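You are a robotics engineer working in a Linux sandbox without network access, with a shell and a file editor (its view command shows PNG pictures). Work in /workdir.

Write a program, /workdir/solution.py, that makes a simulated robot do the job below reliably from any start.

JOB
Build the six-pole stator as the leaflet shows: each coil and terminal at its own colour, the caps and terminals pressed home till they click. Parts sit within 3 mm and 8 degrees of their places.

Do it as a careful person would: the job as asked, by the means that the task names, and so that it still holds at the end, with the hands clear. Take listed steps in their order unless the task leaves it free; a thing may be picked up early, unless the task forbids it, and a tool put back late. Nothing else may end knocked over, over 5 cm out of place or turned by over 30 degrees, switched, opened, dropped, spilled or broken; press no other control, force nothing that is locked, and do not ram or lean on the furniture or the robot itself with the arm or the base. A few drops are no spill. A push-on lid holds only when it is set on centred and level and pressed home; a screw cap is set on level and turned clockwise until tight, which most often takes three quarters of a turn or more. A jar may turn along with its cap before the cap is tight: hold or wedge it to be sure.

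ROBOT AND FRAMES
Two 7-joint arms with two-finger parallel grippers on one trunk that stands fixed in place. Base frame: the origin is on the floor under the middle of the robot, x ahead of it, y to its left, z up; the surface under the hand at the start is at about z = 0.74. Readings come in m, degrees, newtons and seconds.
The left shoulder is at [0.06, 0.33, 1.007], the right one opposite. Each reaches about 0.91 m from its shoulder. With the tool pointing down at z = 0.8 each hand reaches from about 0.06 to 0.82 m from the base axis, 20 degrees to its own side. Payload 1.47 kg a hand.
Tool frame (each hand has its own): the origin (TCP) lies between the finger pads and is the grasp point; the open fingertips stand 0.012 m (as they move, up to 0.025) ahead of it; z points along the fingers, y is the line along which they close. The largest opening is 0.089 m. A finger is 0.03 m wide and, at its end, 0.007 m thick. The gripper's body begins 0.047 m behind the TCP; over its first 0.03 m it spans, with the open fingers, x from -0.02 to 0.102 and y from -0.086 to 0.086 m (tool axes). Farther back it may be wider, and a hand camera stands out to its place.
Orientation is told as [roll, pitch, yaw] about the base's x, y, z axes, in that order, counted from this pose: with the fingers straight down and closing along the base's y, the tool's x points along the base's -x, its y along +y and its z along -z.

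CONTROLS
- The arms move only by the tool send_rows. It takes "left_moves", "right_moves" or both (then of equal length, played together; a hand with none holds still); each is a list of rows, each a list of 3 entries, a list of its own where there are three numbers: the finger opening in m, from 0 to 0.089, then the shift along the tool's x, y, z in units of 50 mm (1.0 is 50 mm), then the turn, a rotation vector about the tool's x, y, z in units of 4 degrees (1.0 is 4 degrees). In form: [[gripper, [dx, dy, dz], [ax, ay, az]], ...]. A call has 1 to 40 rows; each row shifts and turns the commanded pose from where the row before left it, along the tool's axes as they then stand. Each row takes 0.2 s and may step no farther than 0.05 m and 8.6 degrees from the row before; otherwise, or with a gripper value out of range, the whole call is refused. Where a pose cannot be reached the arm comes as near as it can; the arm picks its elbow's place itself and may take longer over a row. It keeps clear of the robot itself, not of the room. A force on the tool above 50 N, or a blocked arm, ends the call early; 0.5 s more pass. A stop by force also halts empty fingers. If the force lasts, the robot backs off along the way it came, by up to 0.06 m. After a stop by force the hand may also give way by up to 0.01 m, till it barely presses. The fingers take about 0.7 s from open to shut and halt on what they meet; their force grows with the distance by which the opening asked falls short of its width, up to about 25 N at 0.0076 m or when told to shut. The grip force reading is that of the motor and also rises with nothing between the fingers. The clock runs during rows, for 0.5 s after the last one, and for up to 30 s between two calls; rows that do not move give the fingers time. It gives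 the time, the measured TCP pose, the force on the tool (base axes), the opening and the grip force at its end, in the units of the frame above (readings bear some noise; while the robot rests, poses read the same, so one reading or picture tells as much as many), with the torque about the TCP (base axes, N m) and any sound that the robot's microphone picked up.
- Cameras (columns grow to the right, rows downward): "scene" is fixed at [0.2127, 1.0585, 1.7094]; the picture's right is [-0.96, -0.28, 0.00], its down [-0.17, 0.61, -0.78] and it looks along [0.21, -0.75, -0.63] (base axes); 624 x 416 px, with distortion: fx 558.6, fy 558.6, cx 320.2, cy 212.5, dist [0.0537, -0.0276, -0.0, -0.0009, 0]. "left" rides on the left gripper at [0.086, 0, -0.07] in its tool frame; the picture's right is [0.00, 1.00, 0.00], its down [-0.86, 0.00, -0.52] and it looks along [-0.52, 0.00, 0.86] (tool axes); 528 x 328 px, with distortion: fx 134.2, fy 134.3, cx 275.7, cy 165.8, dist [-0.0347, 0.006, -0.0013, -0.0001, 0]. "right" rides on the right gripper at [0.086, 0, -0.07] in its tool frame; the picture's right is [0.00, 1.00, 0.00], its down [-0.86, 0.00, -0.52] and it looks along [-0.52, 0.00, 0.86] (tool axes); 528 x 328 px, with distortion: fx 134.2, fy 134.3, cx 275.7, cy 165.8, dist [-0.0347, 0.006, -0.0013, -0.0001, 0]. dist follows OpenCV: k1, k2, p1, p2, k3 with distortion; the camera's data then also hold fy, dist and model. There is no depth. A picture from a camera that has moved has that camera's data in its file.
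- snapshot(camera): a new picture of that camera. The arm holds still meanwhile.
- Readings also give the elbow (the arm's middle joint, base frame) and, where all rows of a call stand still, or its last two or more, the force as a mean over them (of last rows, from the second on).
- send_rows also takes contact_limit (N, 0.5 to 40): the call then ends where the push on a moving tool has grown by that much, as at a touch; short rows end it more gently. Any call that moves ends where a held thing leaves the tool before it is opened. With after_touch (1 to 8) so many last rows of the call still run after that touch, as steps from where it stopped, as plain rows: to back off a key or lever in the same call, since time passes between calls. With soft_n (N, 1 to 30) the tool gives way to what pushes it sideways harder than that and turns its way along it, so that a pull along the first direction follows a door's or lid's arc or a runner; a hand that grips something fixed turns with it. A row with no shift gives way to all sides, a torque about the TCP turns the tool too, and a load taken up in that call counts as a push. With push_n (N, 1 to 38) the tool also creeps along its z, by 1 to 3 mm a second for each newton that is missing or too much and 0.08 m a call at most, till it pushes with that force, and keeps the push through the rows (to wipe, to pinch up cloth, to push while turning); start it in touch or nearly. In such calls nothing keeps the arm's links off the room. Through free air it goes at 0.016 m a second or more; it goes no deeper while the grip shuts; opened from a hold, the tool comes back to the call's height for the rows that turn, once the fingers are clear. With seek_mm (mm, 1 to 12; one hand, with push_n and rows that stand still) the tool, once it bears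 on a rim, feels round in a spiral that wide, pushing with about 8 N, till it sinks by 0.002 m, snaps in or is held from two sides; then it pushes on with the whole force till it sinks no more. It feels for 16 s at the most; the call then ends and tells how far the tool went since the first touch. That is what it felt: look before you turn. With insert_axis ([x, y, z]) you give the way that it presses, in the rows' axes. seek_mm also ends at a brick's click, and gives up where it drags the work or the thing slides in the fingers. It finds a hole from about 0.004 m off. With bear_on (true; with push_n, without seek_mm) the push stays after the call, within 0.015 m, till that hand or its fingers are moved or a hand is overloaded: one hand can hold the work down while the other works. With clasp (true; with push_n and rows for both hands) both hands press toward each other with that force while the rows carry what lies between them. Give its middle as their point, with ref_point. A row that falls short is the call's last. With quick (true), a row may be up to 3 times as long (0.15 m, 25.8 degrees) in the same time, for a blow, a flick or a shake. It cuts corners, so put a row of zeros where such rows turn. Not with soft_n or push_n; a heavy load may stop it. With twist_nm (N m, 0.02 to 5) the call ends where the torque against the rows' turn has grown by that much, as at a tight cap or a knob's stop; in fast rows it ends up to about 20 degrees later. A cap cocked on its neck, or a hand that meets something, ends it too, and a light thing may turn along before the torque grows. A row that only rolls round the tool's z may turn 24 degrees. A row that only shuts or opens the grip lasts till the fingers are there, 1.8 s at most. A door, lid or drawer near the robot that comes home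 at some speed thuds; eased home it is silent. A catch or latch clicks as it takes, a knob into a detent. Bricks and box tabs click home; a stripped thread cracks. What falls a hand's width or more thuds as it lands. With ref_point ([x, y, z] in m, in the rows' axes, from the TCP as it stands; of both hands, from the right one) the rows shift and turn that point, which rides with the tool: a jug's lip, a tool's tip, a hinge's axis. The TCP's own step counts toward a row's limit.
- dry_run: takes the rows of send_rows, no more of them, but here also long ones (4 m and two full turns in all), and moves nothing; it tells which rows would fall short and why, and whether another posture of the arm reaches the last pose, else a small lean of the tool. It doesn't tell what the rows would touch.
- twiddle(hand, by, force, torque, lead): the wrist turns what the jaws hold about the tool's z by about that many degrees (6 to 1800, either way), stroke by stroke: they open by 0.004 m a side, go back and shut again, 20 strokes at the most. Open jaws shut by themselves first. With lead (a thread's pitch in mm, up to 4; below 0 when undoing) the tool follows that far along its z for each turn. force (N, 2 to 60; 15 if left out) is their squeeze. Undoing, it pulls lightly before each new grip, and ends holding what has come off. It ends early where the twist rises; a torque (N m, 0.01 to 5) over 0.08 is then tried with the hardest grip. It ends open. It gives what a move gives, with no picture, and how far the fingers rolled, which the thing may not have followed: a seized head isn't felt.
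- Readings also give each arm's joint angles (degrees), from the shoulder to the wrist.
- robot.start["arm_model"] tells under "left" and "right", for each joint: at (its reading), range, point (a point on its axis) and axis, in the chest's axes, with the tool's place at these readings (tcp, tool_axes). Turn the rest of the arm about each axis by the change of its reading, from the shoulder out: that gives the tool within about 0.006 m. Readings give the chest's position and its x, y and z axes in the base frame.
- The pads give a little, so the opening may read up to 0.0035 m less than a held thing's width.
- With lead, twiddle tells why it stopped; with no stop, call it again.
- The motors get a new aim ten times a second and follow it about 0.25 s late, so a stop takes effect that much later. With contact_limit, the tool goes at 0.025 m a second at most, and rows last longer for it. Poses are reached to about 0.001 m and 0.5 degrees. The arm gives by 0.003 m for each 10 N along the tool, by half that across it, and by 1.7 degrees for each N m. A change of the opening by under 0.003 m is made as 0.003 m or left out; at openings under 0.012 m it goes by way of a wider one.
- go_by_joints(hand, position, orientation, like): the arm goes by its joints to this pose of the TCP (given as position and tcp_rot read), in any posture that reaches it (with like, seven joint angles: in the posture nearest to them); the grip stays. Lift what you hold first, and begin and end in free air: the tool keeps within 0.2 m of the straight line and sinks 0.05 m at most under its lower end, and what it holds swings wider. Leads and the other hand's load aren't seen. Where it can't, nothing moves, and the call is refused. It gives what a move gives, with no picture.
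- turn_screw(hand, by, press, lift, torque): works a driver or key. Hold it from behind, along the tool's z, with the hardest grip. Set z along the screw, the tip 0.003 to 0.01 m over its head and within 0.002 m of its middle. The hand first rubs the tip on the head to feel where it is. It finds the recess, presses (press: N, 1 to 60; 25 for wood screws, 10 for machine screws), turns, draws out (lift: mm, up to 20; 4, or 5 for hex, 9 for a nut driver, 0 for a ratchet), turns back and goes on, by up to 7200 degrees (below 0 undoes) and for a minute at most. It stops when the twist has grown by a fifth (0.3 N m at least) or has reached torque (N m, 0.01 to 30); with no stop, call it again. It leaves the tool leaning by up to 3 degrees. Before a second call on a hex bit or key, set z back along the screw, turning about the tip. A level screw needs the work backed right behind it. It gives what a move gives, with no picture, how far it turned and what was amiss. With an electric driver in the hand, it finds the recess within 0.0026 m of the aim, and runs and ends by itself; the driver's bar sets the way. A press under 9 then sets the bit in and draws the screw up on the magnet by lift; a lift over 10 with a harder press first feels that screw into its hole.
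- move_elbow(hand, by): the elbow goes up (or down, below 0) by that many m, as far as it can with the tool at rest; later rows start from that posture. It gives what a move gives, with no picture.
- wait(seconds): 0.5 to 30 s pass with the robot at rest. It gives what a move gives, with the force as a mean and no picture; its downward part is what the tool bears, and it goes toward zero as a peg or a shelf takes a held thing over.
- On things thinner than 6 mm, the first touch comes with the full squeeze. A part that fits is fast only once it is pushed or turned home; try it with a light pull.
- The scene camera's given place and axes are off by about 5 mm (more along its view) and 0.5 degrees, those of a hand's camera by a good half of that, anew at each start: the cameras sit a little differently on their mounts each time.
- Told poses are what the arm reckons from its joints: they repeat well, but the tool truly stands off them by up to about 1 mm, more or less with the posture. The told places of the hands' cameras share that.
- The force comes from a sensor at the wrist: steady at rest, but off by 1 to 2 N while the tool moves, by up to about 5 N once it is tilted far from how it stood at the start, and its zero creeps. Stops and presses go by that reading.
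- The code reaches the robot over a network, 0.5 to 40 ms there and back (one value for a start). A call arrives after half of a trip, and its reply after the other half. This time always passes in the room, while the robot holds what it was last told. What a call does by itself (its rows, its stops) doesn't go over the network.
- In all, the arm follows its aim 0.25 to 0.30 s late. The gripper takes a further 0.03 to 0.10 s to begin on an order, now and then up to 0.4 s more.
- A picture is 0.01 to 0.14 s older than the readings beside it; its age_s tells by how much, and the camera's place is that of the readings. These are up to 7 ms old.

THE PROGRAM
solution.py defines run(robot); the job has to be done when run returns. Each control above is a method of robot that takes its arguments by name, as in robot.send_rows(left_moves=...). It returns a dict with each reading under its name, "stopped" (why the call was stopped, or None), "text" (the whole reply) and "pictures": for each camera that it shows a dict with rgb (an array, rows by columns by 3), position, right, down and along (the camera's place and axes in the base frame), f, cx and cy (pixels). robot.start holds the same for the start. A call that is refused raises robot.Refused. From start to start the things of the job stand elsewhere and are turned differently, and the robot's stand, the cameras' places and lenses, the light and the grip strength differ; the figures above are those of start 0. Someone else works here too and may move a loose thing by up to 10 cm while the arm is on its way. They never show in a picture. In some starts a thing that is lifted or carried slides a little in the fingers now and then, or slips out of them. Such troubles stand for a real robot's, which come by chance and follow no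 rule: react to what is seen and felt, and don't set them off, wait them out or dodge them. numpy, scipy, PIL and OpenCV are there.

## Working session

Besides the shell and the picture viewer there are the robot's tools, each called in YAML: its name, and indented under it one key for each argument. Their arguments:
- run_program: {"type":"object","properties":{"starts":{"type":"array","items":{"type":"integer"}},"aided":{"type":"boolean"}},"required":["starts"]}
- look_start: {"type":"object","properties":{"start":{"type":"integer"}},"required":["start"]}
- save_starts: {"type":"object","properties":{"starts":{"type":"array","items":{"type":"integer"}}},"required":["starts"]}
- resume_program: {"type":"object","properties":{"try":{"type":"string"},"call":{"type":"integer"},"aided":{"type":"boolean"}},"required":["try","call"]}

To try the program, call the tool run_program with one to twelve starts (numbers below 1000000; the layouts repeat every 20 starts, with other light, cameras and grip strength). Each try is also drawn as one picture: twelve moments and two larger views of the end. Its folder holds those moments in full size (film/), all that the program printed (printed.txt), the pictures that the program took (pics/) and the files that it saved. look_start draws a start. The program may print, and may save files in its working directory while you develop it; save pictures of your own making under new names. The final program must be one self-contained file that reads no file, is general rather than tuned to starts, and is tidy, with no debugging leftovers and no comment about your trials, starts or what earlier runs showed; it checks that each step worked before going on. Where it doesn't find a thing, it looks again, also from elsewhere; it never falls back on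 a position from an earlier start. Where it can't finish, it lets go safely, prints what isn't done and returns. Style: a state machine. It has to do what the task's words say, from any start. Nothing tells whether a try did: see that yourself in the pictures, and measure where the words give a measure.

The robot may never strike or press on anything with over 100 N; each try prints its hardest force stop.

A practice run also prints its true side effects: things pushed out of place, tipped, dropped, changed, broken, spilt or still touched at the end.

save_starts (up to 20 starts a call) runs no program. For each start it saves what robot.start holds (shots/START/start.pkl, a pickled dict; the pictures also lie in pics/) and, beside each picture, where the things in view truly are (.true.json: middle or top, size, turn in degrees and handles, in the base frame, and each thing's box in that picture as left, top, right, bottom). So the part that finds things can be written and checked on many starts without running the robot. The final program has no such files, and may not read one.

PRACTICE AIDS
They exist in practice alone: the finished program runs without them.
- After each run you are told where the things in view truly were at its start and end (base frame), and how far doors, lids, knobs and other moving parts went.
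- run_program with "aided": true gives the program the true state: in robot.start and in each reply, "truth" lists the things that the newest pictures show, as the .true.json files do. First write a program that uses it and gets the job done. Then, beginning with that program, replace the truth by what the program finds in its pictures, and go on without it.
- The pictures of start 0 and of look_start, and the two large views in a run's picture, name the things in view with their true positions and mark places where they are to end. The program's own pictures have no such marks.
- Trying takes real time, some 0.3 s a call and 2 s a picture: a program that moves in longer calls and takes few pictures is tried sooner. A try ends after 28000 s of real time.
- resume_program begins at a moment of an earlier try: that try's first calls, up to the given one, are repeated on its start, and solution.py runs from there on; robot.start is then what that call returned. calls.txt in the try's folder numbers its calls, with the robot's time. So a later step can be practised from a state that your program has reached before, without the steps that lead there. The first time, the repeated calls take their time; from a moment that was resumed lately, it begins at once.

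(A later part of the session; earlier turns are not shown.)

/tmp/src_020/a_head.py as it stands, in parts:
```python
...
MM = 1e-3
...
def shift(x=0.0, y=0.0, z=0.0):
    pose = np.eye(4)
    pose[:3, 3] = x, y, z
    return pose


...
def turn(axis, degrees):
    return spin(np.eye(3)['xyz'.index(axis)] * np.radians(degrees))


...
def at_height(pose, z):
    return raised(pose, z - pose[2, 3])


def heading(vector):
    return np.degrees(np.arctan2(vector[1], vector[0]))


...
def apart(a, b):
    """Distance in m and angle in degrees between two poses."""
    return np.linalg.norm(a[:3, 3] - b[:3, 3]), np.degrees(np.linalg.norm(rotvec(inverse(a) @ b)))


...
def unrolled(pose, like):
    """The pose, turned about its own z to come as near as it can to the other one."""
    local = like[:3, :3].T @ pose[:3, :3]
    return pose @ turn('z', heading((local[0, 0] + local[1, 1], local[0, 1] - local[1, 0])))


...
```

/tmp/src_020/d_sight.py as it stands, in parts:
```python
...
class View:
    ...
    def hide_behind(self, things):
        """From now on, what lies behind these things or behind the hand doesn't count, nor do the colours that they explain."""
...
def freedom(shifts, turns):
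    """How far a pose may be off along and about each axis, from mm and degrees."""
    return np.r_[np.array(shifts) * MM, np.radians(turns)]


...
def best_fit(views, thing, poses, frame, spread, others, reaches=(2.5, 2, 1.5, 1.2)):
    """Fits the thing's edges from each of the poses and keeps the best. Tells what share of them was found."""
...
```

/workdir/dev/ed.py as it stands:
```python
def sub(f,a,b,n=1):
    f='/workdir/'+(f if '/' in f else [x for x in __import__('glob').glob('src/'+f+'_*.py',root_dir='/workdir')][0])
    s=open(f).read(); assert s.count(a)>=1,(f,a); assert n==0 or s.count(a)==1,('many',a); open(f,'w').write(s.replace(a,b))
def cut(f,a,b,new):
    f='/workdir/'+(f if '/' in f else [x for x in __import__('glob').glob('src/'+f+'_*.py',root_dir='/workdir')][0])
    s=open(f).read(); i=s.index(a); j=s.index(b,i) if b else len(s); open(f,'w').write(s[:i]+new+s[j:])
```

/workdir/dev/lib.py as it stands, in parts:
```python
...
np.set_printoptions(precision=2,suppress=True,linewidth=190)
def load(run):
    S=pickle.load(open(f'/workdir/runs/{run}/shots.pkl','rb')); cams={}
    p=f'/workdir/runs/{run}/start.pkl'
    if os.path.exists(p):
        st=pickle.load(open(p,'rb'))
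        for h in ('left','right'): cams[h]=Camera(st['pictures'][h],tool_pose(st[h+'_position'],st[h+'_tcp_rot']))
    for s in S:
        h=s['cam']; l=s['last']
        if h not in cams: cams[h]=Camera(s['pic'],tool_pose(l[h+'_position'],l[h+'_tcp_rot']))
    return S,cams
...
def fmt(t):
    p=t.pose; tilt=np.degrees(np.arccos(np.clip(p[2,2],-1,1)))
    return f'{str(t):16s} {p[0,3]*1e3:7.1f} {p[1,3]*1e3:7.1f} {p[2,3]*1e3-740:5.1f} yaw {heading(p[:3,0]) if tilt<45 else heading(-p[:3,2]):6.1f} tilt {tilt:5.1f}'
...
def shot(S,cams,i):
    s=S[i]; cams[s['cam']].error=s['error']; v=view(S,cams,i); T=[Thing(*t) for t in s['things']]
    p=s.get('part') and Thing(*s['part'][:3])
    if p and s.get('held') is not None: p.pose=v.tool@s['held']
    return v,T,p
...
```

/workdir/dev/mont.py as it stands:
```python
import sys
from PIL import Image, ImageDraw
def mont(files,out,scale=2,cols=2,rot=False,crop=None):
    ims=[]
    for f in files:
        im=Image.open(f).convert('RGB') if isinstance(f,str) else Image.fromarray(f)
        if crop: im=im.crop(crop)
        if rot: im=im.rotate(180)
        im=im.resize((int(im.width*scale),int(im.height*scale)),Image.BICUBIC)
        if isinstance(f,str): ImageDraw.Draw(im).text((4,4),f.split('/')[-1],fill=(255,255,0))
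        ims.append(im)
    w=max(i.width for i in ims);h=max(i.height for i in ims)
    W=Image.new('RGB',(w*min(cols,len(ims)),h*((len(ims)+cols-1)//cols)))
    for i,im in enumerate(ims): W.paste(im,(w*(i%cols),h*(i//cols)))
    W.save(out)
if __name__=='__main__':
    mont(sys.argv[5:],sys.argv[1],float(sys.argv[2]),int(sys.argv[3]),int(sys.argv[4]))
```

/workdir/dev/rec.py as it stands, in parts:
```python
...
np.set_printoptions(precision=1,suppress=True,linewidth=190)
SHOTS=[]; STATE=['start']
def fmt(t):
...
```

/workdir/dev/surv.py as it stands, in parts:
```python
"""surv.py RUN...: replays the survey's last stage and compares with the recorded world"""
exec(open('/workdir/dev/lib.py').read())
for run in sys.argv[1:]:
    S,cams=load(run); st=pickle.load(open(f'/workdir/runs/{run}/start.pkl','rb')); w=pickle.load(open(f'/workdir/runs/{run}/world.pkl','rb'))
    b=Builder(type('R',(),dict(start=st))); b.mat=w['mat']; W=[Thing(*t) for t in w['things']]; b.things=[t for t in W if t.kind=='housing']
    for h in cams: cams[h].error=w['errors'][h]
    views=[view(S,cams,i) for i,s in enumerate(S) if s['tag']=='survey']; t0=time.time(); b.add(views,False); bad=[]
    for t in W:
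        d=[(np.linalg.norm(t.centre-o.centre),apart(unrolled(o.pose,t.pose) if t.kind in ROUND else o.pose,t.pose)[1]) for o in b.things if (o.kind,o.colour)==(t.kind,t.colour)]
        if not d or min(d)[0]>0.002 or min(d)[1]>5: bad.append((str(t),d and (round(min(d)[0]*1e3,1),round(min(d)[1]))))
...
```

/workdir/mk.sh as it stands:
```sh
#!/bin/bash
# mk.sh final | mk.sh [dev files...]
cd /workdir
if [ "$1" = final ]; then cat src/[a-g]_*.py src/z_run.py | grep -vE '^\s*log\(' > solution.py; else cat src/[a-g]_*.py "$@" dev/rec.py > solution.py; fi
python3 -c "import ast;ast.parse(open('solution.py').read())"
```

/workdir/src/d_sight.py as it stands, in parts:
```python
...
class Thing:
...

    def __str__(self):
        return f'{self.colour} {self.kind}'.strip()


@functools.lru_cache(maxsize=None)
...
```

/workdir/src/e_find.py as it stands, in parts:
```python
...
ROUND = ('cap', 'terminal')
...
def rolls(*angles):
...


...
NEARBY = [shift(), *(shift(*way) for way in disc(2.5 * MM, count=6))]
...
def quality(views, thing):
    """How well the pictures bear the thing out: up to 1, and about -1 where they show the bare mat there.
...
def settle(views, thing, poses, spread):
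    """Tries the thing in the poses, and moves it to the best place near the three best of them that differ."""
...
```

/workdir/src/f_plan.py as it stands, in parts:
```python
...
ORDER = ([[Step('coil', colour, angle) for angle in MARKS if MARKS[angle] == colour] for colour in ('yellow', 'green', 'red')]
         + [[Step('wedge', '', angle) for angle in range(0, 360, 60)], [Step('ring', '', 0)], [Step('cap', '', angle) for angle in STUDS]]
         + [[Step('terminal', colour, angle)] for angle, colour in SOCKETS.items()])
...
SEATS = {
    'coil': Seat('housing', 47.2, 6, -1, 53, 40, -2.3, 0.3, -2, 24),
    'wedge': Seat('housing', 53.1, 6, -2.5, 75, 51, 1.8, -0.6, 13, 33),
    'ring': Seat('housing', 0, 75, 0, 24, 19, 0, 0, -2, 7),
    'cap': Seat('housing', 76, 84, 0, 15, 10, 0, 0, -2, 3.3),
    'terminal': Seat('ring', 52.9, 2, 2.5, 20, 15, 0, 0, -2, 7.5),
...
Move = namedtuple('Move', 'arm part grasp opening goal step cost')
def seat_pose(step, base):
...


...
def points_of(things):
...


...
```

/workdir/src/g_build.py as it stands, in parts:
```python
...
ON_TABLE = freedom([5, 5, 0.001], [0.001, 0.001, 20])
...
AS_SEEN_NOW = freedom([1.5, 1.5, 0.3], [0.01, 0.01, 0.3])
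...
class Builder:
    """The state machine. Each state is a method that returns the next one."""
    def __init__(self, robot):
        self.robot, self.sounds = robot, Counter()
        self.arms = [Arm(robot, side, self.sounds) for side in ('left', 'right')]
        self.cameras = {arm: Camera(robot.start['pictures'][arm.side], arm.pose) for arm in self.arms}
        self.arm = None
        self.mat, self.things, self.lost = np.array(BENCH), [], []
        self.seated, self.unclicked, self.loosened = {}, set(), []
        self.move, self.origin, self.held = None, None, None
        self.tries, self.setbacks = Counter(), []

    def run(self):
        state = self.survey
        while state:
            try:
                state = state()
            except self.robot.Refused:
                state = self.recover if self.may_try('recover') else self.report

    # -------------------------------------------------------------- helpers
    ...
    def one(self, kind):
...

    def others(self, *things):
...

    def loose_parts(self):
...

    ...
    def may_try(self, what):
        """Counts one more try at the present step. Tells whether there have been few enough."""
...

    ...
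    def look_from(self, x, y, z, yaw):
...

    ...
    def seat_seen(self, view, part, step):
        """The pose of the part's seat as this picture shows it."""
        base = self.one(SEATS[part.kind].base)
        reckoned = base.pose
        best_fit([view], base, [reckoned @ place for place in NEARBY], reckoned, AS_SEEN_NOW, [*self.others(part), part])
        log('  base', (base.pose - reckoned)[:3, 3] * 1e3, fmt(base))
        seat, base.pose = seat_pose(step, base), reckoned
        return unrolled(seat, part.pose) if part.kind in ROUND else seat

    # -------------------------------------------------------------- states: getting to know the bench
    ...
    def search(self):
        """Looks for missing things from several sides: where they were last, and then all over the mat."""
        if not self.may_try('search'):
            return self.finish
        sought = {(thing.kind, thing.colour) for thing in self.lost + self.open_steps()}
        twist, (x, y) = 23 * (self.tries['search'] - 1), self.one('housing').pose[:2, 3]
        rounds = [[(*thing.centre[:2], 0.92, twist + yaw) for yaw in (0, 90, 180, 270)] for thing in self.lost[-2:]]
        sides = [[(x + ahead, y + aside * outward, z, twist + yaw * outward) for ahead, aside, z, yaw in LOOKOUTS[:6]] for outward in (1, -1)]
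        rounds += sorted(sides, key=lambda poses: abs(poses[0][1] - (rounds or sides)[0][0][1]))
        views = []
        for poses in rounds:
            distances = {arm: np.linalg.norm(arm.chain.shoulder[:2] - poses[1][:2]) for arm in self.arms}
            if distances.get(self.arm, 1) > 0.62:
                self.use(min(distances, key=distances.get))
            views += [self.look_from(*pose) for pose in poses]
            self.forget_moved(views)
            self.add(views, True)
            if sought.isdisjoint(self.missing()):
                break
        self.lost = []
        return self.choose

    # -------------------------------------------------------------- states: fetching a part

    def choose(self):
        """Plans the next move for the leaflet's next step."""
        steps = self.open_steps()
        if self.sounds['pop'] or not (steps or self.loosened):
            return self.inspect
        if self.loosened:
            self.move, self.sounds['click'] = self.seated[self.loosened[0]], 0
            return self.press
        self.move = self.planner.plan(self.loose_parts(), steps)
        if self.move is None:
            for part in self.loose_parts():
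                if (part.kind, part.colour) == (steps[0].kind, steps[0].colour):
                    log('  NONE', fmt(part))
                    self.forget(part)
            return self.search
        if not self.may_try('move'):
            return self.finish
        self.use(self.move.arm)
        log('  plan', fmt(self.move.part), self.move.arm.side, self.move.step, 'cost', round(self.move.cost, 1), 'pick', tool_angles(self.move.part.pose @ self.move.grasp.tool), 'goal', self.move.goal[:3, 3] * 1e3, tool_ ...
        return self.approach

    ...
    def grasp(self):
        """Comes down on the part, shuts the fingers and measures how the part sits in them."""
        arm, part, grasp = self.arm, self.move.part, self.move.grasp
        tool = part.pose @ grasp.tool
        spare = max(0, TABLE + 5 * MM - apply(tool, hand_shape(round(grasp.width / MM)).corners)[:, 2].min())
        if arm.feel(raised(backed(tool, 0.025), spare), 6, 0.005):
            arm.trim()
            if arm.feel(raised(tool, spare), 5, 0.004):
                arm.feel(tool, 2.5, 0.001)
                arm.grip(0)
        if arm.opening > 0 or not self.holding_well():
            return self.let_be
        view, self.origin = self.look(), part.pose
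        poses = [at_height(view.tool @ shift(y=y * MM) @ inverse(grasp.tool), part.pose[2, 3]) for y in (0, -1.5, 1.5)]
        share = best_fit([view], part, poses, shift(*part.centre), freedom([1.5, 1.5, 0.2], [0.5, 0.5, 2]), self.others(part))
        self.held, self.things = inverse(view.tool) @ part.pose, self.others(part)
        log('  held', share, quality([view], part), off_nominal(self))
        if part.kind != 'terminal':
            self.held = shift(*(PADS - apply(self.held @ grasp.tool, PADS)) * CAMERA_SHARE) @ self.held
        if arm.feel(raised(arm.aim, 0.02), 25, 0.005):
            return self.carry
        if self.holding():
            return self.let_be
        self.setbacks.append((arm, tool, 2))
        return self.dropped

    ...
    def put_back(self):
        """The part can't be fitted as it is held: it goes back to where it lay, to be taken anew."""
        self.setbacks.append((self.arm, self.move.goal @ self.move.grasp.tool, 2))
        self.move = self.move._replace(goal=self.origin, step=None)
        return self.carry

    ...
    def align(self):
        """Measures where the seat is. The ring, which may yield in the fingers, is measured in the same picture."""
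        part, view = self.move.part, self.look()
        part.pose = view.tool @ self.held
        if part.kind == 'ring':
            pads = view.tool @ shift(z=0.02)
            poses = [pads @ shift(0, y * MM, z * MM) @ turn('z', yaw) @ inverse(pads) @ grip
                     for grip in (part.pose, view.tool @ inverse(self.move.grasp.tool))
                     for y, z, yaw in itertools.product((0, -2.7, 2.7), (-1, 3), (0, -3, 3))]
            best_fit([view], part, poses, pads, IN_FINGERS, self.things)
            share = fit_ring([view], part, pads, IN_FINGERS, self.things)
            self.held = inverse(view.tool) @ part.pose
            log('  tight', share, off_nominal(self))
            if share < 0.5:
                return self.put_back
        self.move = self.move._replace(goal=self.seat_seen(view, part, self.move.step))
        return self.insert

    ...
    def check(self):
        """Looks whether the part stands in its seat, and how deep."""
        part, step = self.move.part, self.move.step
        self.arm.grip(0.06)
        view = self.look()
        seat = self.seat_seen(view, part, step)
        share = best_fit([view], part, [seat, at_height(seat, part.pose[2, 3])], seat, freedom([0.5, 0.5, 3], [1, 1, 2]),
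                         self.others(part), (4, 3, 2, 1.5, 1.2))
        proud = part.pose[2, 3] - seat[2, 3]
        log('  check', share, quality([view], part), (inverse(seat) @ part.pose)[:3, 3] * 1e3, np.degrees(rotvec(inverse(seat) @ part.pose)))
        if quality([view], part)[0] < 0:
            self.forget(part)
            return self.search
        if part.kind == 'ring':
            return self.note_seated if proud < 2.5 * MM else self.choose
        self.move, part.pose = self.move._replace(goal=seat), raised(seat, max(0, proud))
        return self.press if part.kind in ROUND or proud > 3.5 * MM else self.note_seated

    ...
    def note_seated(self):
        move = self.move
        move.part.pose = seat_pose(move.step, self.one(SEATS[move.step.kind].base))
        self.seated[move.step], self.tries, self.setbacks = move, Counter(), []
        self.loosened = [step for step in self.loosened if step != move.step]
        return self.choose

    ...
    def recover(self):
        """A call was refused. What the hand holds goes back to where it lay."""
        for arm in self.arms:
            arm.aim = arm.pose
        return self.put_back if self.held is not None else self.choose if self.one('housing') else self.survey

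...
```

```bash
cd /workdir; cp -r src /tmp/src_030; cat > /tmp/e2.py <<'EOF'
exec(open('/workdir/dev/ed.py').read())
sub('g',"""        self.tries, self.setbacks = Counter(), []

    def run(self):""","""        self.tries, self.setbacks, self.doubtful = Counter(), [], False

    def run(self):""")
sub('g','''        """The pose of the part's seat as this picture shows it."""
        base = self.one(SEATS[part.kind].base)
        reckoned = base.pose
        best_fit([view], base, [reckoned @ place for place in NEARBY], reckoned, AS_SEEN_NOW, [*self.others(part), part])
        log('  base', (base.pose - reckoned)[:3, 3] * 1e3, fmt(base))
        seat, base.pose = seat_pose(step, base), reckoned
        return unrolled(seat, part.pose) if part.kind in ROUND else seat
''','''        """The pose of the part's seat as this picture shows it, and whether its edges and colours bear that out."""
        base = self.one(SEATS[part.kind].base)
        reckoned = base.pose
        share = best_fit([view], base, [reckoned @ place for place in NEARBY], reckoned, AS_SEEN_NOW, [*self.others(part), part])
        log('  base', (base.pose - reckoned)[:3, 3] * 1e3, fmt(base), round(share + quality([view], base)[0], 2))
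        seat, sure, base.pose = seat_pose(step, base), share + quality([view], base)[0] > 0.7, reckoned
        return unrolled(seat, part.pose) if part.kind in ROUND else seat, sure

    def place_stator(self, pose):
        """Reckons the housing at this pose, with the seated parts in their seats."""
        self.one('housing').pose = pose
        for step, move in self.seated.items():
            move.part.pose = seat_pose(step, self.one(SEATS[step.kind].base))
''')
sub('g','''        self.lost = []
        return self.choose

''','''        self.lost = []
        return self.choose

    def relocate(self):
        """Looks whether the housing has been moved, and if so, where to."""
        housing, self.doubtful = self.one('housing'), False
        self.tries['relocate'] += 1
        before, offsets, fits = housing.pose, np.arange(-11, 12) * 0.01, []
        views = [self.look_from(*before[:2, 3], 0.97, yaw) for yaw in (-120, 0, 120)]
        nearby = [shift(x, y) @ before @ roll for x in offsets for y in offsets for roll in rolls(-40, -20, 0, 20, 40)]
        settle(views, housing, nearby, freedom([8, 8, 0], [0, 0, 8]))
        for pose in (housing.pose, before):
            self.place_stator(pose)
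            fits.append((best_fit(views, housing, [pose], pose, ON_TABLE, self.others(housing), (4, 3, 2, 1.5, 1.2)), housing.pose))
        best = max(fits, key=lambda fit: fit[0])[1]
        log('  relocated', [(round(s, 2), (p - before)[:2, 3] * 1e3, round(heading(p[:3, 0]), 1)) for s, p in fits])
        self.place_stator(before if all(np.less(apart(before, best), (2.5 * MM, 1.5))) else best)
        return self.choose

''')
sub('g','''        if self.loosened:
            self.move, self.sounds['click'] = self.seated[self.loosened[0]], 0
            return self.press
''','''        if self.doubtful:
            return self.relocate
        if self.loosened:
            move, self.sounds['click'] = self.seated[self.loosened[0]], 0
            self.move = move._replace(goal=move.part.pose)
            return self.press
''')
sub('g','''        self.move = self.move._replace(goal=self.origin, step=None)
        return self.carry''','''        self.move, self.doubtful = self.move._replace(goal=self.origin, step=None), True
        return self.carry''')
sub('g','''        self.move = self.move._replace(goal=self.seat_seen(view, part, self.move.step))
        return self.insert''','''        seat, sure = self.seat_seen(view, part, self.move.step)
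        self.move = self.move._replace(goal=seat)
        return self.insert if sure or self.tries['relocate'] else self.put_back''')
sub('g',"        seat = self.seat_seen(view, part, step)\n","        seat, _ = self.seat_seen(view, part, step)\n")
sub('g','''        move.part.pose = seat_pose(move.step, self.one(SEATS[move.step.kind].base))
        self.seated[move.step], self.tries, self.setbacks = move, Counter(), []
''','''        self.seated[move.step], self.tries, self.setbacks = move, Counter(), []
        self.place_stator(self.one('housing').pose)
''')
EOF
python3 /tmp/e2.py; cat dev/p_drop.py | head -40; cat > /tmp/t61.py <<'EOF'
exec(open('/workdir/dev/lib.py').read())
rnd=np.random.default_rng(1)
def log(*a):
    if a[0]=='  relocated': print('    ',*a)
for run in sorted(os.listdir('/workdir/runs')):
    if not run.startswith('030'): continue
    S,cams=load(run); st=pickle.load(open(f'/workdir/runs/{run}/start.pkl','rb'))
    idx=[i for i,s in enumerate(S) if s['tag']=='inspect'][:2]
    vs=[shot(S,cams,i)[0] for i in idx]; T=shot(S,cams,idx[0])[1]
    b=Builder(type('R',(),dict(start=st))); b.things=T; H=b.one('housing'); P=H.pose
    for steps in ORDER:
        for step in steps:
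            sp=seat_pose(step,b.one(SEATS[step.kind].base)); part=min([t for t in T if t.kind==step.kind],key=lambda t:np.linalg.norm(t.pose[:3,3]-sp[:3,3]))
            b.seated[step]=Move(None,part,None,0,sp,step,0)
    a=rnd.uniform(0,6.28); d=rnd.choice([0,0.01,0.05,0.09]); yaw=rnd.uniform(-30,30)*(d>0.02)
    b.place_stator(shift(d*np.cos(a),d*np.sin(a))@P@turn('z',yaw))
    for v in vs: v.hide_behind([])
    it=itertools.cycle(vs); b.look_from=lambda *a: next(it); t0=time.time(); b.relocate()
    print(run,d,round(yaw),np.array(apart(P,H.pose))*(1e3,1),round(time.time()-t0,1),flush=True)
EOF
python3 /tmp/t61.py 2>&1 | sed 's/np.float64//g; s/array//g'
```

```text
# ---- dev: forced drops
DROP_P=dict(coil=0.5,wedge=0.4,ring=0.8,cap=0.4,terminal=0.4); DROP_RANGE=(0.15,1.0)
def prepare(b):
    rng=np.random.default_rng(int(abs(b.arms[0].pose[0,3])*1e5)+int(abs(b.cameras[b.arms[0]].focal[0])*100)); done=set(); plain=b.carry; search=b.search
    def carry():
        m=b.move; arm=b.arm
        if m.step and m.step not in done and not b.tries['search']:
            done.add(m.step)
            if rng.random()<DROP_P[m.part.kind]:
                hover=raised(m.goal@inverse(b.held),SEATS[m.part.kind].hover*MM)
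                path=b.planner.route(arm,hover,apply(b.held,m.part.shape.corners))[:-1]
                rows=[r for g in path for r in arm.rows_to(g,0.035,7.5)]
                k=min(len(rows)-1,3+int((len(rows)-3)*rng.uniform(*DROP_RANGE)))
                rows=[list(r) for r in rows[:k+2]]
                for r in rows[k:]: r[0]=min(0.089,arm.width+0.025)
                rows+=[[rows[-1][0],[0,0,0],[0,0,0]]]*3
                for f in range(0,len(rows),40): arm.send(rows[f:f+40])
                arm.aim=arm.pose; arm.grip(0); log('FORCED DROP',m.part,(arm.pose@b.held)[:3,3]*1e3-b.one('housing').pose[:3,3]*1e3)
                return b.dropped
        return plain()
    def search2():
        return b.finish if b.tries['search']>=5 else search()
    search2.__name__='search'; b.carry=carry; b.search=search2
       relocated [((0.82), ([90.03,  6.37]), (-0.0)), ((0.17), ([ 2.49, -0.93]), (-22.5))]
030_start192 0.09 -21 [0.31 0.08] 0.6
       relocated [((0.17), ([-76.55,  33.38]), (-9.4)), ((0.08), ([ 0.72, -0.1 ]), (-11.9))]
030_start193 0.09 -11 [9.85 9.36] 0.5
       relocated [((0.74), ([ 8.57, -4.75]), (-0.1)), ((0.2), ([-2.91, -0.68]), (-0.6))]
030_start194 0.01 0 [0.3 0. ] 0.5
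       relocated [((0.79), ([85.64, 27.16]), (-0.1)), ((0.16), ([3.34, 1.42]), (-29.8))]
030_start195 0.09 -28 [0.29 0.  ] 0.6
       relocated [((0.64), ([-1.69, 90.13]), (0.1)), ((0.11), ([-1.3 , -1.49]), (-7.9))]
030_start196 0.09 -10 [0.17 0.08] 0.6
       relocated [((0.84), ([-12.08,  50.32]), (0.1)), ((0.19), ([1.44, 0.42]), (-11.7))]
030_start197 0.05 -12 [1.76 0.21] 0.6
       relocated [((0.78), ([ 85.36, -24.36]), (-0.1)), ((0.12), ([-1.01, -5.41]), (-2.3))]
030_start198 0.09 -6 [1.87 0.17] 0.6
       relocated [((0.79), ([-0.47, -0.08]), (-0.1)), ((0.83), ([-0.48, -0.11]), (-0.0))]
030_start199 0.0 0 [0. 0.] 0.5
       relocated [((0.68), ([ 0.2 , -0.15]), (-0.0)), ((0.66), ([ 0.18, -0.18]), (-0.0))]
030_start200 0.0 0 [0. 0.] 0.6
       relocated [((0.63), ([-9.87,  1.02]), (0.0)), ((0.09), ([-0.84,  0.5 ]), (0.2))]
030_start201 0.01 0 [0.22 0.14] 0.5
       relocated [((0.66), ([1.82, 9.45]), (0.0)), ((0.17), ([-1.06,  0.18]), (-2.6))]
030_start202 0.01 0 [0.48 0.  ] 0.6
       relocated [((0.12), ([-20.28, -39.9 ]), (27.8)), ((0.07), ([3.54, 1.87]), (24.1))]
030_start203 0.05 28 [ 6.8  27.82] 0.5
```

```bash
cd /workdir; cat > /tmp/e3.py <<'EOF'
exec(open('/workdir/dev/ed.py').read())
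cut('g','    def relocate(self):','    # -------------------------------------------------------------- states: fetching','''    def relocate(self):
        """Looks whether the housing has been moved, and if so, where to."""
        housing, self.doubtful = self.one('housing'), False
        self.tries['relocate'] += 1
        before, offsets = housing.pose, np.arange(-14, 15) * 8 * MM
        views = [self.look_from(*before[:2, 3], 0.97, yaw + 17 * self.tries['relocate']) for yaw in (-130, -10, 110)]
        poses, fits = [before], [(0.4, before)]
        for roll in rolls(*range(-45, 46, 10)):
            settle(views, housing, [shift(x, y) @ before @ roll for x in offsets for y in offsets], freedom([6, 6, 0], [0, 0, 4]))
            poses.append(housing.pose)
        for pose in poses:
            self.place_stator(pose)
            fits.append((best_fit(views, housing, [pose], pose, ON_TABLE, self.others(housing), (4, 3, 2, 1.5, 1.2)), housing.pose))
        best = max(fits, key=lambda fit: fit[0])[1]
        log('  relocated', [round(s, 2) for s, p in fits], (best - before)[:2, 3] * 1e3)
        self.place_stator(before if all(np.less(apart(before, best), (2.5 * MM, 1.5))) else best)
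        return self.choose

''')
EOF
cat dev/ed.py; python3 /tmp/e3.py; sed -n '/def relocate/,/def choose/p' src/g_build.py; python3 /tmp/t61.py 2>&1 | sed 's/np.float64//g; s/array//g; s/[()]//g'
```

```text
def sub(f,a,b,n=1):
    f='/workdir/'+(f if '/' in f else [x for x in __import__('glob').glob('src/'+f+'_*.py',root_dir='/workdir')][0])
    s=open(f).read(); assert s.count(a)>=1,(f,a); assert n==0 or s.count(a)==1,('many',a); open(f,'w').write(s.replace(a,b))
def cut(f,a,b,new):
    f='/workdir/'+(f if '/' in f else [x for x in __import__('glob').glob('src/'+f+'_*.py',root_dir='/workdir')][0])
    s=open(f).read(); i=s.index(a); j=s.index(b,i) if b else len(s); open(f,'w').write(s[:i]+new+s[j:])
    def relocate(self):
        """Looks whether the housing has been moved, and if so, where to."""
        housing, self.doubtful = self.one('housing'), False
        self.tries['relocate'] += 1
        before, offsets = housing.pose, np.arange(-14, 15) * 8 * MM
        views = [self.look_from(*before[:2, 3], 0.97, yaw + 17 * self.tries['relocate']) for yaw in (-130, -10, 110)]
        poses, fits = [before], [(0.4, before)]
        for roll in rolls(*range(-45, 46, 10)):
            settle(views, housing, [shift(x, y) @ before @ roll for x in offsets for y in offsets], freedom([6, 6, 0], [0, 0, 4]))
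            poses.append(housing.pose)
        for pose in poses:
            self.place_stator(pose)
            fits.append((best_fit(views, housing, [pose], pose, ON_TABLE, self.others(housing), (4, 3, 2, 1.5, 1.2)), housing.pose))
        best = max(fits, key=lambda fit: fit[0])[1]
        log('  relocated', [round(s, 2) for s, p in fits], (best - before)[:2, 3] * 1e3)
        self.place_stator(before if all(np.less(apart(before, best), (2.5 * MM, 1.5))) else best)
        return self.choose

    # -------------------------------------------------------------- states: fetching a part

    def choose(self):
       relocated [0.4, 0.17, 0.24, 0.71, 0.21, 0.2, 0.49, 0.53, 0.82, 0.21, 0.22, 0.23] [90.    6.36]
030_start192 0.09 -21 [0.29 0.08] 2.0
       relocated [0.4, 0.08, 0.19, 0.17, 0.18, 0.14, 0.73, 0.78, 0.8, 0.16, 0.15, 0.2] [-85.32  28.62]
030_start193 0.09 -11 [0.18 0.03] 2.0
       relocated [0.4, 0.2, 0.18, 0.15, 0.14, 0.49, 0.75, 0.75, 0.23, 0.21, 0.22, 0.13] [ 8.58 -4.75]
030_start194 0.01 0 [0.29 0.03] 2.0
       relocated [0.4, 0.16, 0.18, 0.66, 0.66, 0.19, 0.52, 0.2, 0.78, 0.79, 0.78, 0.54] [85.68 27.16]
030_start195 0.09 -28 [0.28 0.01] 2.1
       relocated [0.4, 0.11, 0.45, 0.13, 0.39, 0.41, 0.11, 0.66, 0.64, 0.18, 0.16, 0.13] [-1.72 90.13]
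030_start196 0.09 -10 [0.15 0.02] 2.1
       relocated [0.4, 0.19, 0.72, 0.61, 0.21, 0.6, 0.13, 0.83, 0.82, 0.79, 0.22, 0.54] [-12.04  50.31]
030_start197 0.05 -12 [1.74 0.26] 2.1
       relocated [0.4, 0.12, 0.18, 0.2, 0.18, 0.17, 0.15, 0.78, 0.76, 0.21, 0.24, 0.22] [ 85.35 -24.36]
030_start198 0.09 -6 [1.87 0.16] 2.1
       relocated [0.4, 0.83, 0.24, 0.22, 0.2, 0.49, 0.81, 0.66, 0.2, 0.19, 0.22, 0.19] [-0.48 -0.11]
030_start199 0.0 0 [0. 0.] 2.0
       relocated [0.4, 0.66, 0.13, 0.14, 0.12, 0.13, 0.65, 0.66, 0.15, 0.23, 0.12, 0.13] [ 0.18 -0.18]
030_start200 0.0 0 [0. 0.] 2.1
       relocated [0.4, 0.09, 0.14, 0.1, 0.12, 0.13, 0.63, 0.11, 0.63, 0.14, 0.13, 0.34] [-9.85  1.02]
030_start201 0.01 0 [0.23 0.12] 2.1
       relocated [0.4, 0.17, 0.13, 0.13, 0.28, 0.44, 0.67, 0.64, 0.22, 0.19, 0.18, 0.18] [1.82 9.45]
030_start202 0.01 0 [0.47 0.03] 2.1
       relocated [0.4, 0.07, 0.4, 0.63, 0.63, 0.11, 0.41, 0.12, 0.15, 0.12, 0.46, 0.46] [-26.53 -42.39]
030_start203 0.05 28 [0.14 0.12] 2.1
```

```bash
cd /workdir; cat > /tmp/e4.py <<'EOF'
exec(open('/workdir/dev/ed.py').read())
sub('g',"        share = best_fit([view], part, poses, shift(*part.centre)","        best_fit([view], part, poses, shift(*part.centre)")
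sub('g',"log('  held', share, quality","log('  held', quality")
sub('g',"""        share = best_fit([view], part, [seat, at_height(seat, part.pose[2, 3])], seat, freedom([0.5, 0.5, 3], [1, 1, 2]),
                         self.others(part), (4, 3, 2, 1.5, 1.2))""","""        best_fit([view], part, [seat, at_height(seat, part.pose[2, 3])], seat, freedom([0.5, 0.5, 3], [1, 1, 2]),
                 self.others(part), (4, 3, 2, 1.5, 1.2))""")
sub('g',"log('  check', share, quality","log('  check', quality")
sub('g',"""            except self.robot.Refused:
                state = self.recover if self.may_try('recover') else self.report
""","""            except (self.robot.Refused, ValueError, LookupError):
                state = self.report if state == self.finish else self.recover if self.may_try('recover') else self.finish
""")
sub('g','''"""A call was refused. What the hand holds goes back to where it lay."""''','''"""A call was refused, or a reckoning had no result. What the hand holds goes back to where it lay."""''')
sub('d','''
    def __str__(self):
        return f'{self.colour} {self.kind}'.strip()
''','')
sub('dev/rec.py','SHOTS=[]; STATE',"Thing.__str__=lambda self: f'{self.colour} {self.kind}'.strip()\nSHOTS=[]; STATE")
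sub('dev/lib.py','def load(run):',"Thing.__str__=lambda self: f'{self.colour} {self.kind}'.strip()\ndef load(run):")
EOF
python3 /tmp/e4.py; cat > dev/p_move.py <<'EOF'

# ---- dev: the believed housing pose is wrong, as if it had been moved
def prepare(b):
    rng=np.random.default_rng(int(abs(b.cameras[b.arms[0]].focal[0])*1000)); plain=b.choose
    when={0,int(rng.integers(1,6)),int(rng.integers(6,12)),12,int(rng.integers(13,16)),int(rng.integers(16,19))}
    def choose():
        n=len(b.seated)
        if n in when:
            when.discard(n); H=b.one('housing'); loose=points_of([t for t in b.loose_parts()]+[b.one('block')])
            for _ in range(200):
                a=rng.uniform(0,6.28); d=rng.uniform(0.008,0.09); P=shift(d*np.cos(a),d*np.sin(a))@H.pose@turn('z',rng.uniform(-20,20))
                if np.linalg.norm(loose[:,:2]-P[:2,3],axis=1).min()>0.095: break
            else: return plain()
            log('FORCED MOVE',(P-H.pose)[:2,3]*1e3,heading(P[:3,0])); b.place_stator(P)
        return plain()
    choose.__name__='choose'; b.choose=choose
EOF
./mk.sh dev/p_move.py; python3 dev/surv.py 030_start199 | tail -1; python3 -m pyflakes --version; python3 -m flake8 --version; python3 -m pylint --version
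```

```text
030_start199 22 22 [('leaflet', (np.float64(2.1), 0)), ('block', (np.float64(0.0), 180))] 25s
python3.13: No module named pyflakes
python3.13: No module named flake8
python3.13: No module named pylint
```

run_program:
  starts: [204,205,206,207]
  aided: true

```text
start 204: the program ran to its end; ended at 1909 s after 1012 calls; force stops 0; side effects: none; picture: runs/031_start204/film.png
truly, at the start (base frame, m): yellow-topped pole coil middle [0.388, 0.215, 0.774], turned -32.0 degrees; green-topped pole coil middle [0.515, 0.175, 0.774], turned -125.0 degrees; red-topped pole coil middle [0.351, 0.375, 0.774], turned -68.0 degrees; yellow-topped pole coil middle [0.386, 0.112, 0.774], turned -86.0 degrees; green-topped pole coil middle [0.348, 0.28, 0.774], turned -68.0 degrees; red-topped pole coil middle [0.513, 0.277, 0.774], turned 25.0 degrees; cream pole wedge middle [0.617, 0.315, 0.774], turned -141.0 degrees; cream pole wedge middle [0.605, 0.401, 0.774], turned 28.0 degrees; cream pole wedge middle [0.522, 0.364, 0.774], turned -14.0 degrees; cream pole wedge middle [0.588, 0.231, 0.774], turned 50.0 degrees; cream pole wedge middle [0.755, 0.327, 0.774], turned -52.0 degrees; cream pole wedge middle [0.454, 0.208, 0.774], turned -143.0 degrees; black connection ring middle [0.561, -0.19, 0.747], turned -81.0 degrees; white push cap middle [0.448, -0.305, 0.747], turned 135.0 degrees; white push cap middle [0.501, -0.348, 0.747], turned 10.0 degrees; white push cap middle [0.562, -0.309, 0.747], turned 110.0 degrees
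truly, at the end (base frame, m): yellow-topped pole coil middle [0.52, -0.028, 0.78], turned -90.0 degrees; green-topped pole coil middle [0.562, -0.005, 0.78], turned -30.0 degrees; red-topped pole coil middle [0.477, -0.004, 0.78], turned -150.0 degrees; yellow-topped pole coil middle [0.52, 0.069, 0.78], turned 90.0 degrees; green-topped pole coil middle [0.479, 0.044, 0.78], turned 150.0 degrees; red-topped pole coil middle [0.562, 0.045, 0.78], turned 30.0 degrees; cream pole wedge middle [0.493, 0.065, 0.78], turned 120.0 degrees; cream pole wedge middle [0.468, 0.021, 0.78], turned -180.0 degrees; cream pole wedge middle [0.546, 0.065, 0.78], turned 60.0 degrees; cream pole wedge middle [0.545, -0.025, 0.78], turned -60.0 degrees; cream pole wedge middle [0.57, 0.02, 0.78], turned 0.0 degrees; black connection ring middle [0.531, 0.02, 0.821], turned -90.0 degrees; white push cap middle [0.596, 0.02, 0.831], turned -129.0 degrees; white push cap middle [0.492, -0.051, 0.831], turned 111.0 degrees; white push cap middle [0.492, 0.09, 0.831], turned 175.0 degrees; yellow phase terminal middle [0.474, 0.046, 0.835], turned 107.0 degrees
Done.

start 205: the program ran to its end; ended at 1723 s after 905 calls; force stops 0; side effects: none; picture: runs/031_start205/film.png
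truly, at the start (base frame, m): yellow-topped pole coil middle [0.375, 0.177, 0.774], turned 175.0 degrees; green-topped pole coil middle [0.438, 0.263, 0.774], turned -2.0 degrees; red-topped pole coil middle [0.49, 0.321, 0.774], turned -177.0 degrees; yellow-topped pole coil middle [0.341, 0.099, 0.774], turned 0.0 degrees; green-topped pole coil middle [0.293, 0.292, 0.774], turned 7.0 degrees; red-topped pole coil middle [0.555, 0.328, 0.774], turned 147.0 degrees; cream pole wedge middle [0.583, 0.043, 0.774], turned -30.0 degrees; cream pole wedge middle [0.534, 0.157, 0.774], turned -164.0 degrees; cream pole wedge middle [0.289, -0.006, 0.774], turned -27.0 degrees; cream pole wedge middle [0.306, 0.444, 0.774], turned -65.0 degrees; cream pole wedge middle [0.372, 0.242, 0.774], turned -85.0 degrees; cream pole wedge middle [0.596, 0.125, 0.774], turned -67.0 degrees; black connection ring middle [0.52, -0.213, 0.747], turned -85.0 degrees; white push cap middle [0.408, -0.127, 0.747], turned -33.0 degrees; white push cap middle [0.395, -0.327, 0.747], turned -106.0 degrees; white push cap middle [0.735, -0.181, 0.747], turned 149.0 degrees
truly, at the end (base frame, m): yellow-topped pole coil middle [0.496, 0.043, 0.78], turned 82.0 degrees; green-topped pole coil middle [0.521, -0.028, 0.78], turned -34.0 degrees; red-topped pole coil middle [0.445, -0.023, 0.78], turned -157.0 degrees; yellow-topped pole coil middle [0.483, -0.053, 0.78], turned -98.0 degrees; green-topped pole coil middle [0.452, 0.025, 0.78], turned 142.0 degrees; red-topped pole coil middle [0.535, 0.014, 0.78], turned 22.0 degrees; cream pole wedge middle [0.541, -0.011, 0.78], turned -8.0 degrees; cream pole wedge middle [0.469, 0.043, 0.78], turned 112.0 degrees; cream pole wedge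 middle [0.438, 0.003, 0.78], turned 171.0 degrees; cream pole wedge middle [0.457, -0.045, 0.78], turned -128.0 degrees; black connection ring middle [0.5, -0.006, 0.821], turned -98.0 degrees; white push cap middle [0.565, -0.015, 0.831], turned 108.0 degrees; white push cap middle [0.471, 0.069, 0.831], turned -121.0 degrees; white push cap middle [0.452, -0.071, 0.831], turned 159.0 degrees; yellow phase terminal middle [0.447, 0.028, 0.835], turned 127.0 degrees; green phase terminal middle [0.437, 0.003, 0.835], turned 153.0 degrees
Done.

start 206: the program ran to its end; ended at 3573 s after 1787 calls; force stops 1, the hardest at 81 N; side effects: none; picture: runs/031_start206/film.png
truly, at the start (base frame, m): yellow-topped pole coil middle [0.36, 0.012, 0.774], turned -40.0 degrees; green-topped pole coil middle [0.475, 0.226, 0.774], turned -166.0 degrees; red-topped pole coil middle [0.399, 0.178, 0.774], turned -46.0 degrees; yellow-topped pole coil middle [0.547, 0.085, 0.774], turned 7.0 degrees; green-topped pole coil middle [0.341, 0.114, 0.774], turned 3.0 degrees; red-topped pole coil middle [0.586, 0.305, 0.774], turned -62.0 degrees; cream pole wedge middle [0.718, 0.198, 0.774], turned -158.0 degrees; cream pole wedge middle [0.481, 0.152, 0.774], turned 142.0 degrees; cream pole wedge middle [0.581, 0.03, 0.774], turned 71.0 degrees; cream pole wedge middle [0.639, 0.152, 0.774], turned -131.0 degrees; cream pole wedge middle [0.656, 0.254, 0.774], turned 99.0 degrees; cream pole wedge middle [0.359, 0.245, 0.774], turned 128.0 degrees; black connection ring middle [0.55, -0.29, 0.747], turned 9.0 degrees; white push cap middle [0.435, -0.434, 0.747], turned 27.0 degrees; white push cap middle [0.561, -0.483, 0.747], turned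 5.0 degrees; white push cap middle [0.541, -0.407, 0.747], turned -77.0 degrees
truly, at the end (base frame, m): yellow-topped pole coil middle [0.517, -0.131, 0.78], turned -90.0 degrees; green-topped pole coil middle [0.559, -0.107, 0.78], turned -30.0 degrees; red-topped pole coil middle [0.561, -0.059, 0.78], turned 29.0 degrees; yellow-topped pole coil middle [0.519, -0.034, 0.78], turned 89.0 degrees; green-topped pole coil middle [0.476, -0.058, 0.78], turned 149.0 degrees; red-topped pole coil middle [0.476, -0.106, 0.78], turned -151.0 degrees; cream pole wedge middle [0.493, -0.037, 0.78], turned 118.0 degrees; cream pole wedge middle [0.569, -0.083, 0.78], turned -1.0 degrees; cream pole wedge middle [0.491, -0.127, 0.78], turned -121.0 degrees; cream pole wedge middle [0.545, -0.038, 0.78], turned 59.0 degrees; cream pole wedge middle [0.466, -0.082, 0.78], turned 179.0 degrees; cream pole wedge middle [0.543, -0.127, 0.78], turned -60.0 degrees; black connection ring middle [0.53, -0.082, 0.821], turned -91.0 degrees; white push cap middle [0.594, -0.083, 0.831], turned -136.0 degrees; white push cap middle [0.489, -0.153, 0.831], turned -31.0 degrees; white push cap middle [0.491, -0.012, 0.831], turned -62.0 degrees
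Done.

start 207: the program ran to its end; ended at 1640 s after 900 calls; force stops 0; side effects: none; picture: runs/031_start207/film.png
truly, at the start (base frame, m): yellow-topped pole coil middle [0.249, 0.122, 0.774], turned 80.0 degrees; green-topped pole coil middle [0.473, 0.205, 0.774], turned -150.0 degrees; red-topped pole coil middle [0.422, 0.343, 0.774], turned 53.0 degrees; yellow-topped pole coil middle [0.419, 0.114, 0.774], turned -108.0 degrees; green-topped pole coil middle [0.282, 0.221, 0.774], turned 52.0 degrees; red-topped pole coil middle [0.537, 0.253, 0.774], turned 161.0 degrees; cream pole wedge middle [0.357, 0.141, 0.774], turned 55.0 degrees; cream pole wedge middle [0.259, -0.063, 0.774], turned -97.0 degrees; cream pole wedge middle [0.347, 0.332, 0.774], turned 138.0 degrees; cream pole wedge middle [0.27, 0.015, 0.774], turned -147.0 degrees; cream pole wedge middle [0.456, 0.416, 0.774], turned -161.0 degrees; cream pole wedge middle [0.275, 0.311, 0.774], turned -125.0 degrees; black connection ring middle [0.427, -0.276, 0.747], turned -86.0 degrees; white push cap middle [0.532, -0.279, 0.747], turned -63.0 degrees; white push cap middle [0.515, -0.427, 0.747], turned 77.0 degrees; white push cap middle [0.568, -0.258, 0.747], turned -33.0 degrees
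truly, at the end (base frame, m): yellow-topped pole coil middle [0.419, 0.019, 0.78], turned 89.0 degrees; green-topped pole coil middle [0.378, -0.006, 0.78], turned 150.0 degrees; red-topped pole coil middle [0.462, -0.006, 0.78], turned 30.0 degrees; yellow-topped pole coil middle [0.419, -0.079, 0.78], turned -89.0 degrees; green-topped pole coil middle [0.462, -0.054, 0.78], turned -30.0 degrees; red-topped pole coil middle [0.378, -0.054, 0.78], turned -150.0 degrees; cream pole wedge middle [0.393, 0.015, 0.78], turned 119.0 degrees; cream pole wedge middle [0.445, 0.015, 0.78], turned 59.0 degrees; cream pole wedge middle [0.367, -0.03, 0.78], turned 180.0 degrees; cream pole wedge middle [0.473, -0.03, 0.78], turned 0.0 degrees; cream pole wedge middle [0.445, -0.074, 0.78], turned -59.0 degrees; cream pole wedge middle [0.394, -0.075, 0.78], turned -120.0 degrees; black connection ring middle [0.431, -0.03, 0.821], turned -90.0 degrees; white push cap middle [0.392, 0.04, 0.831], turned -33.0 degrees; white push cap middle [0.392, -0.101, 0.831], turned 58.0 degrees; white push cap middle [0.496, -0.03, 0.831], turned 3.0 degrees
Done.
```

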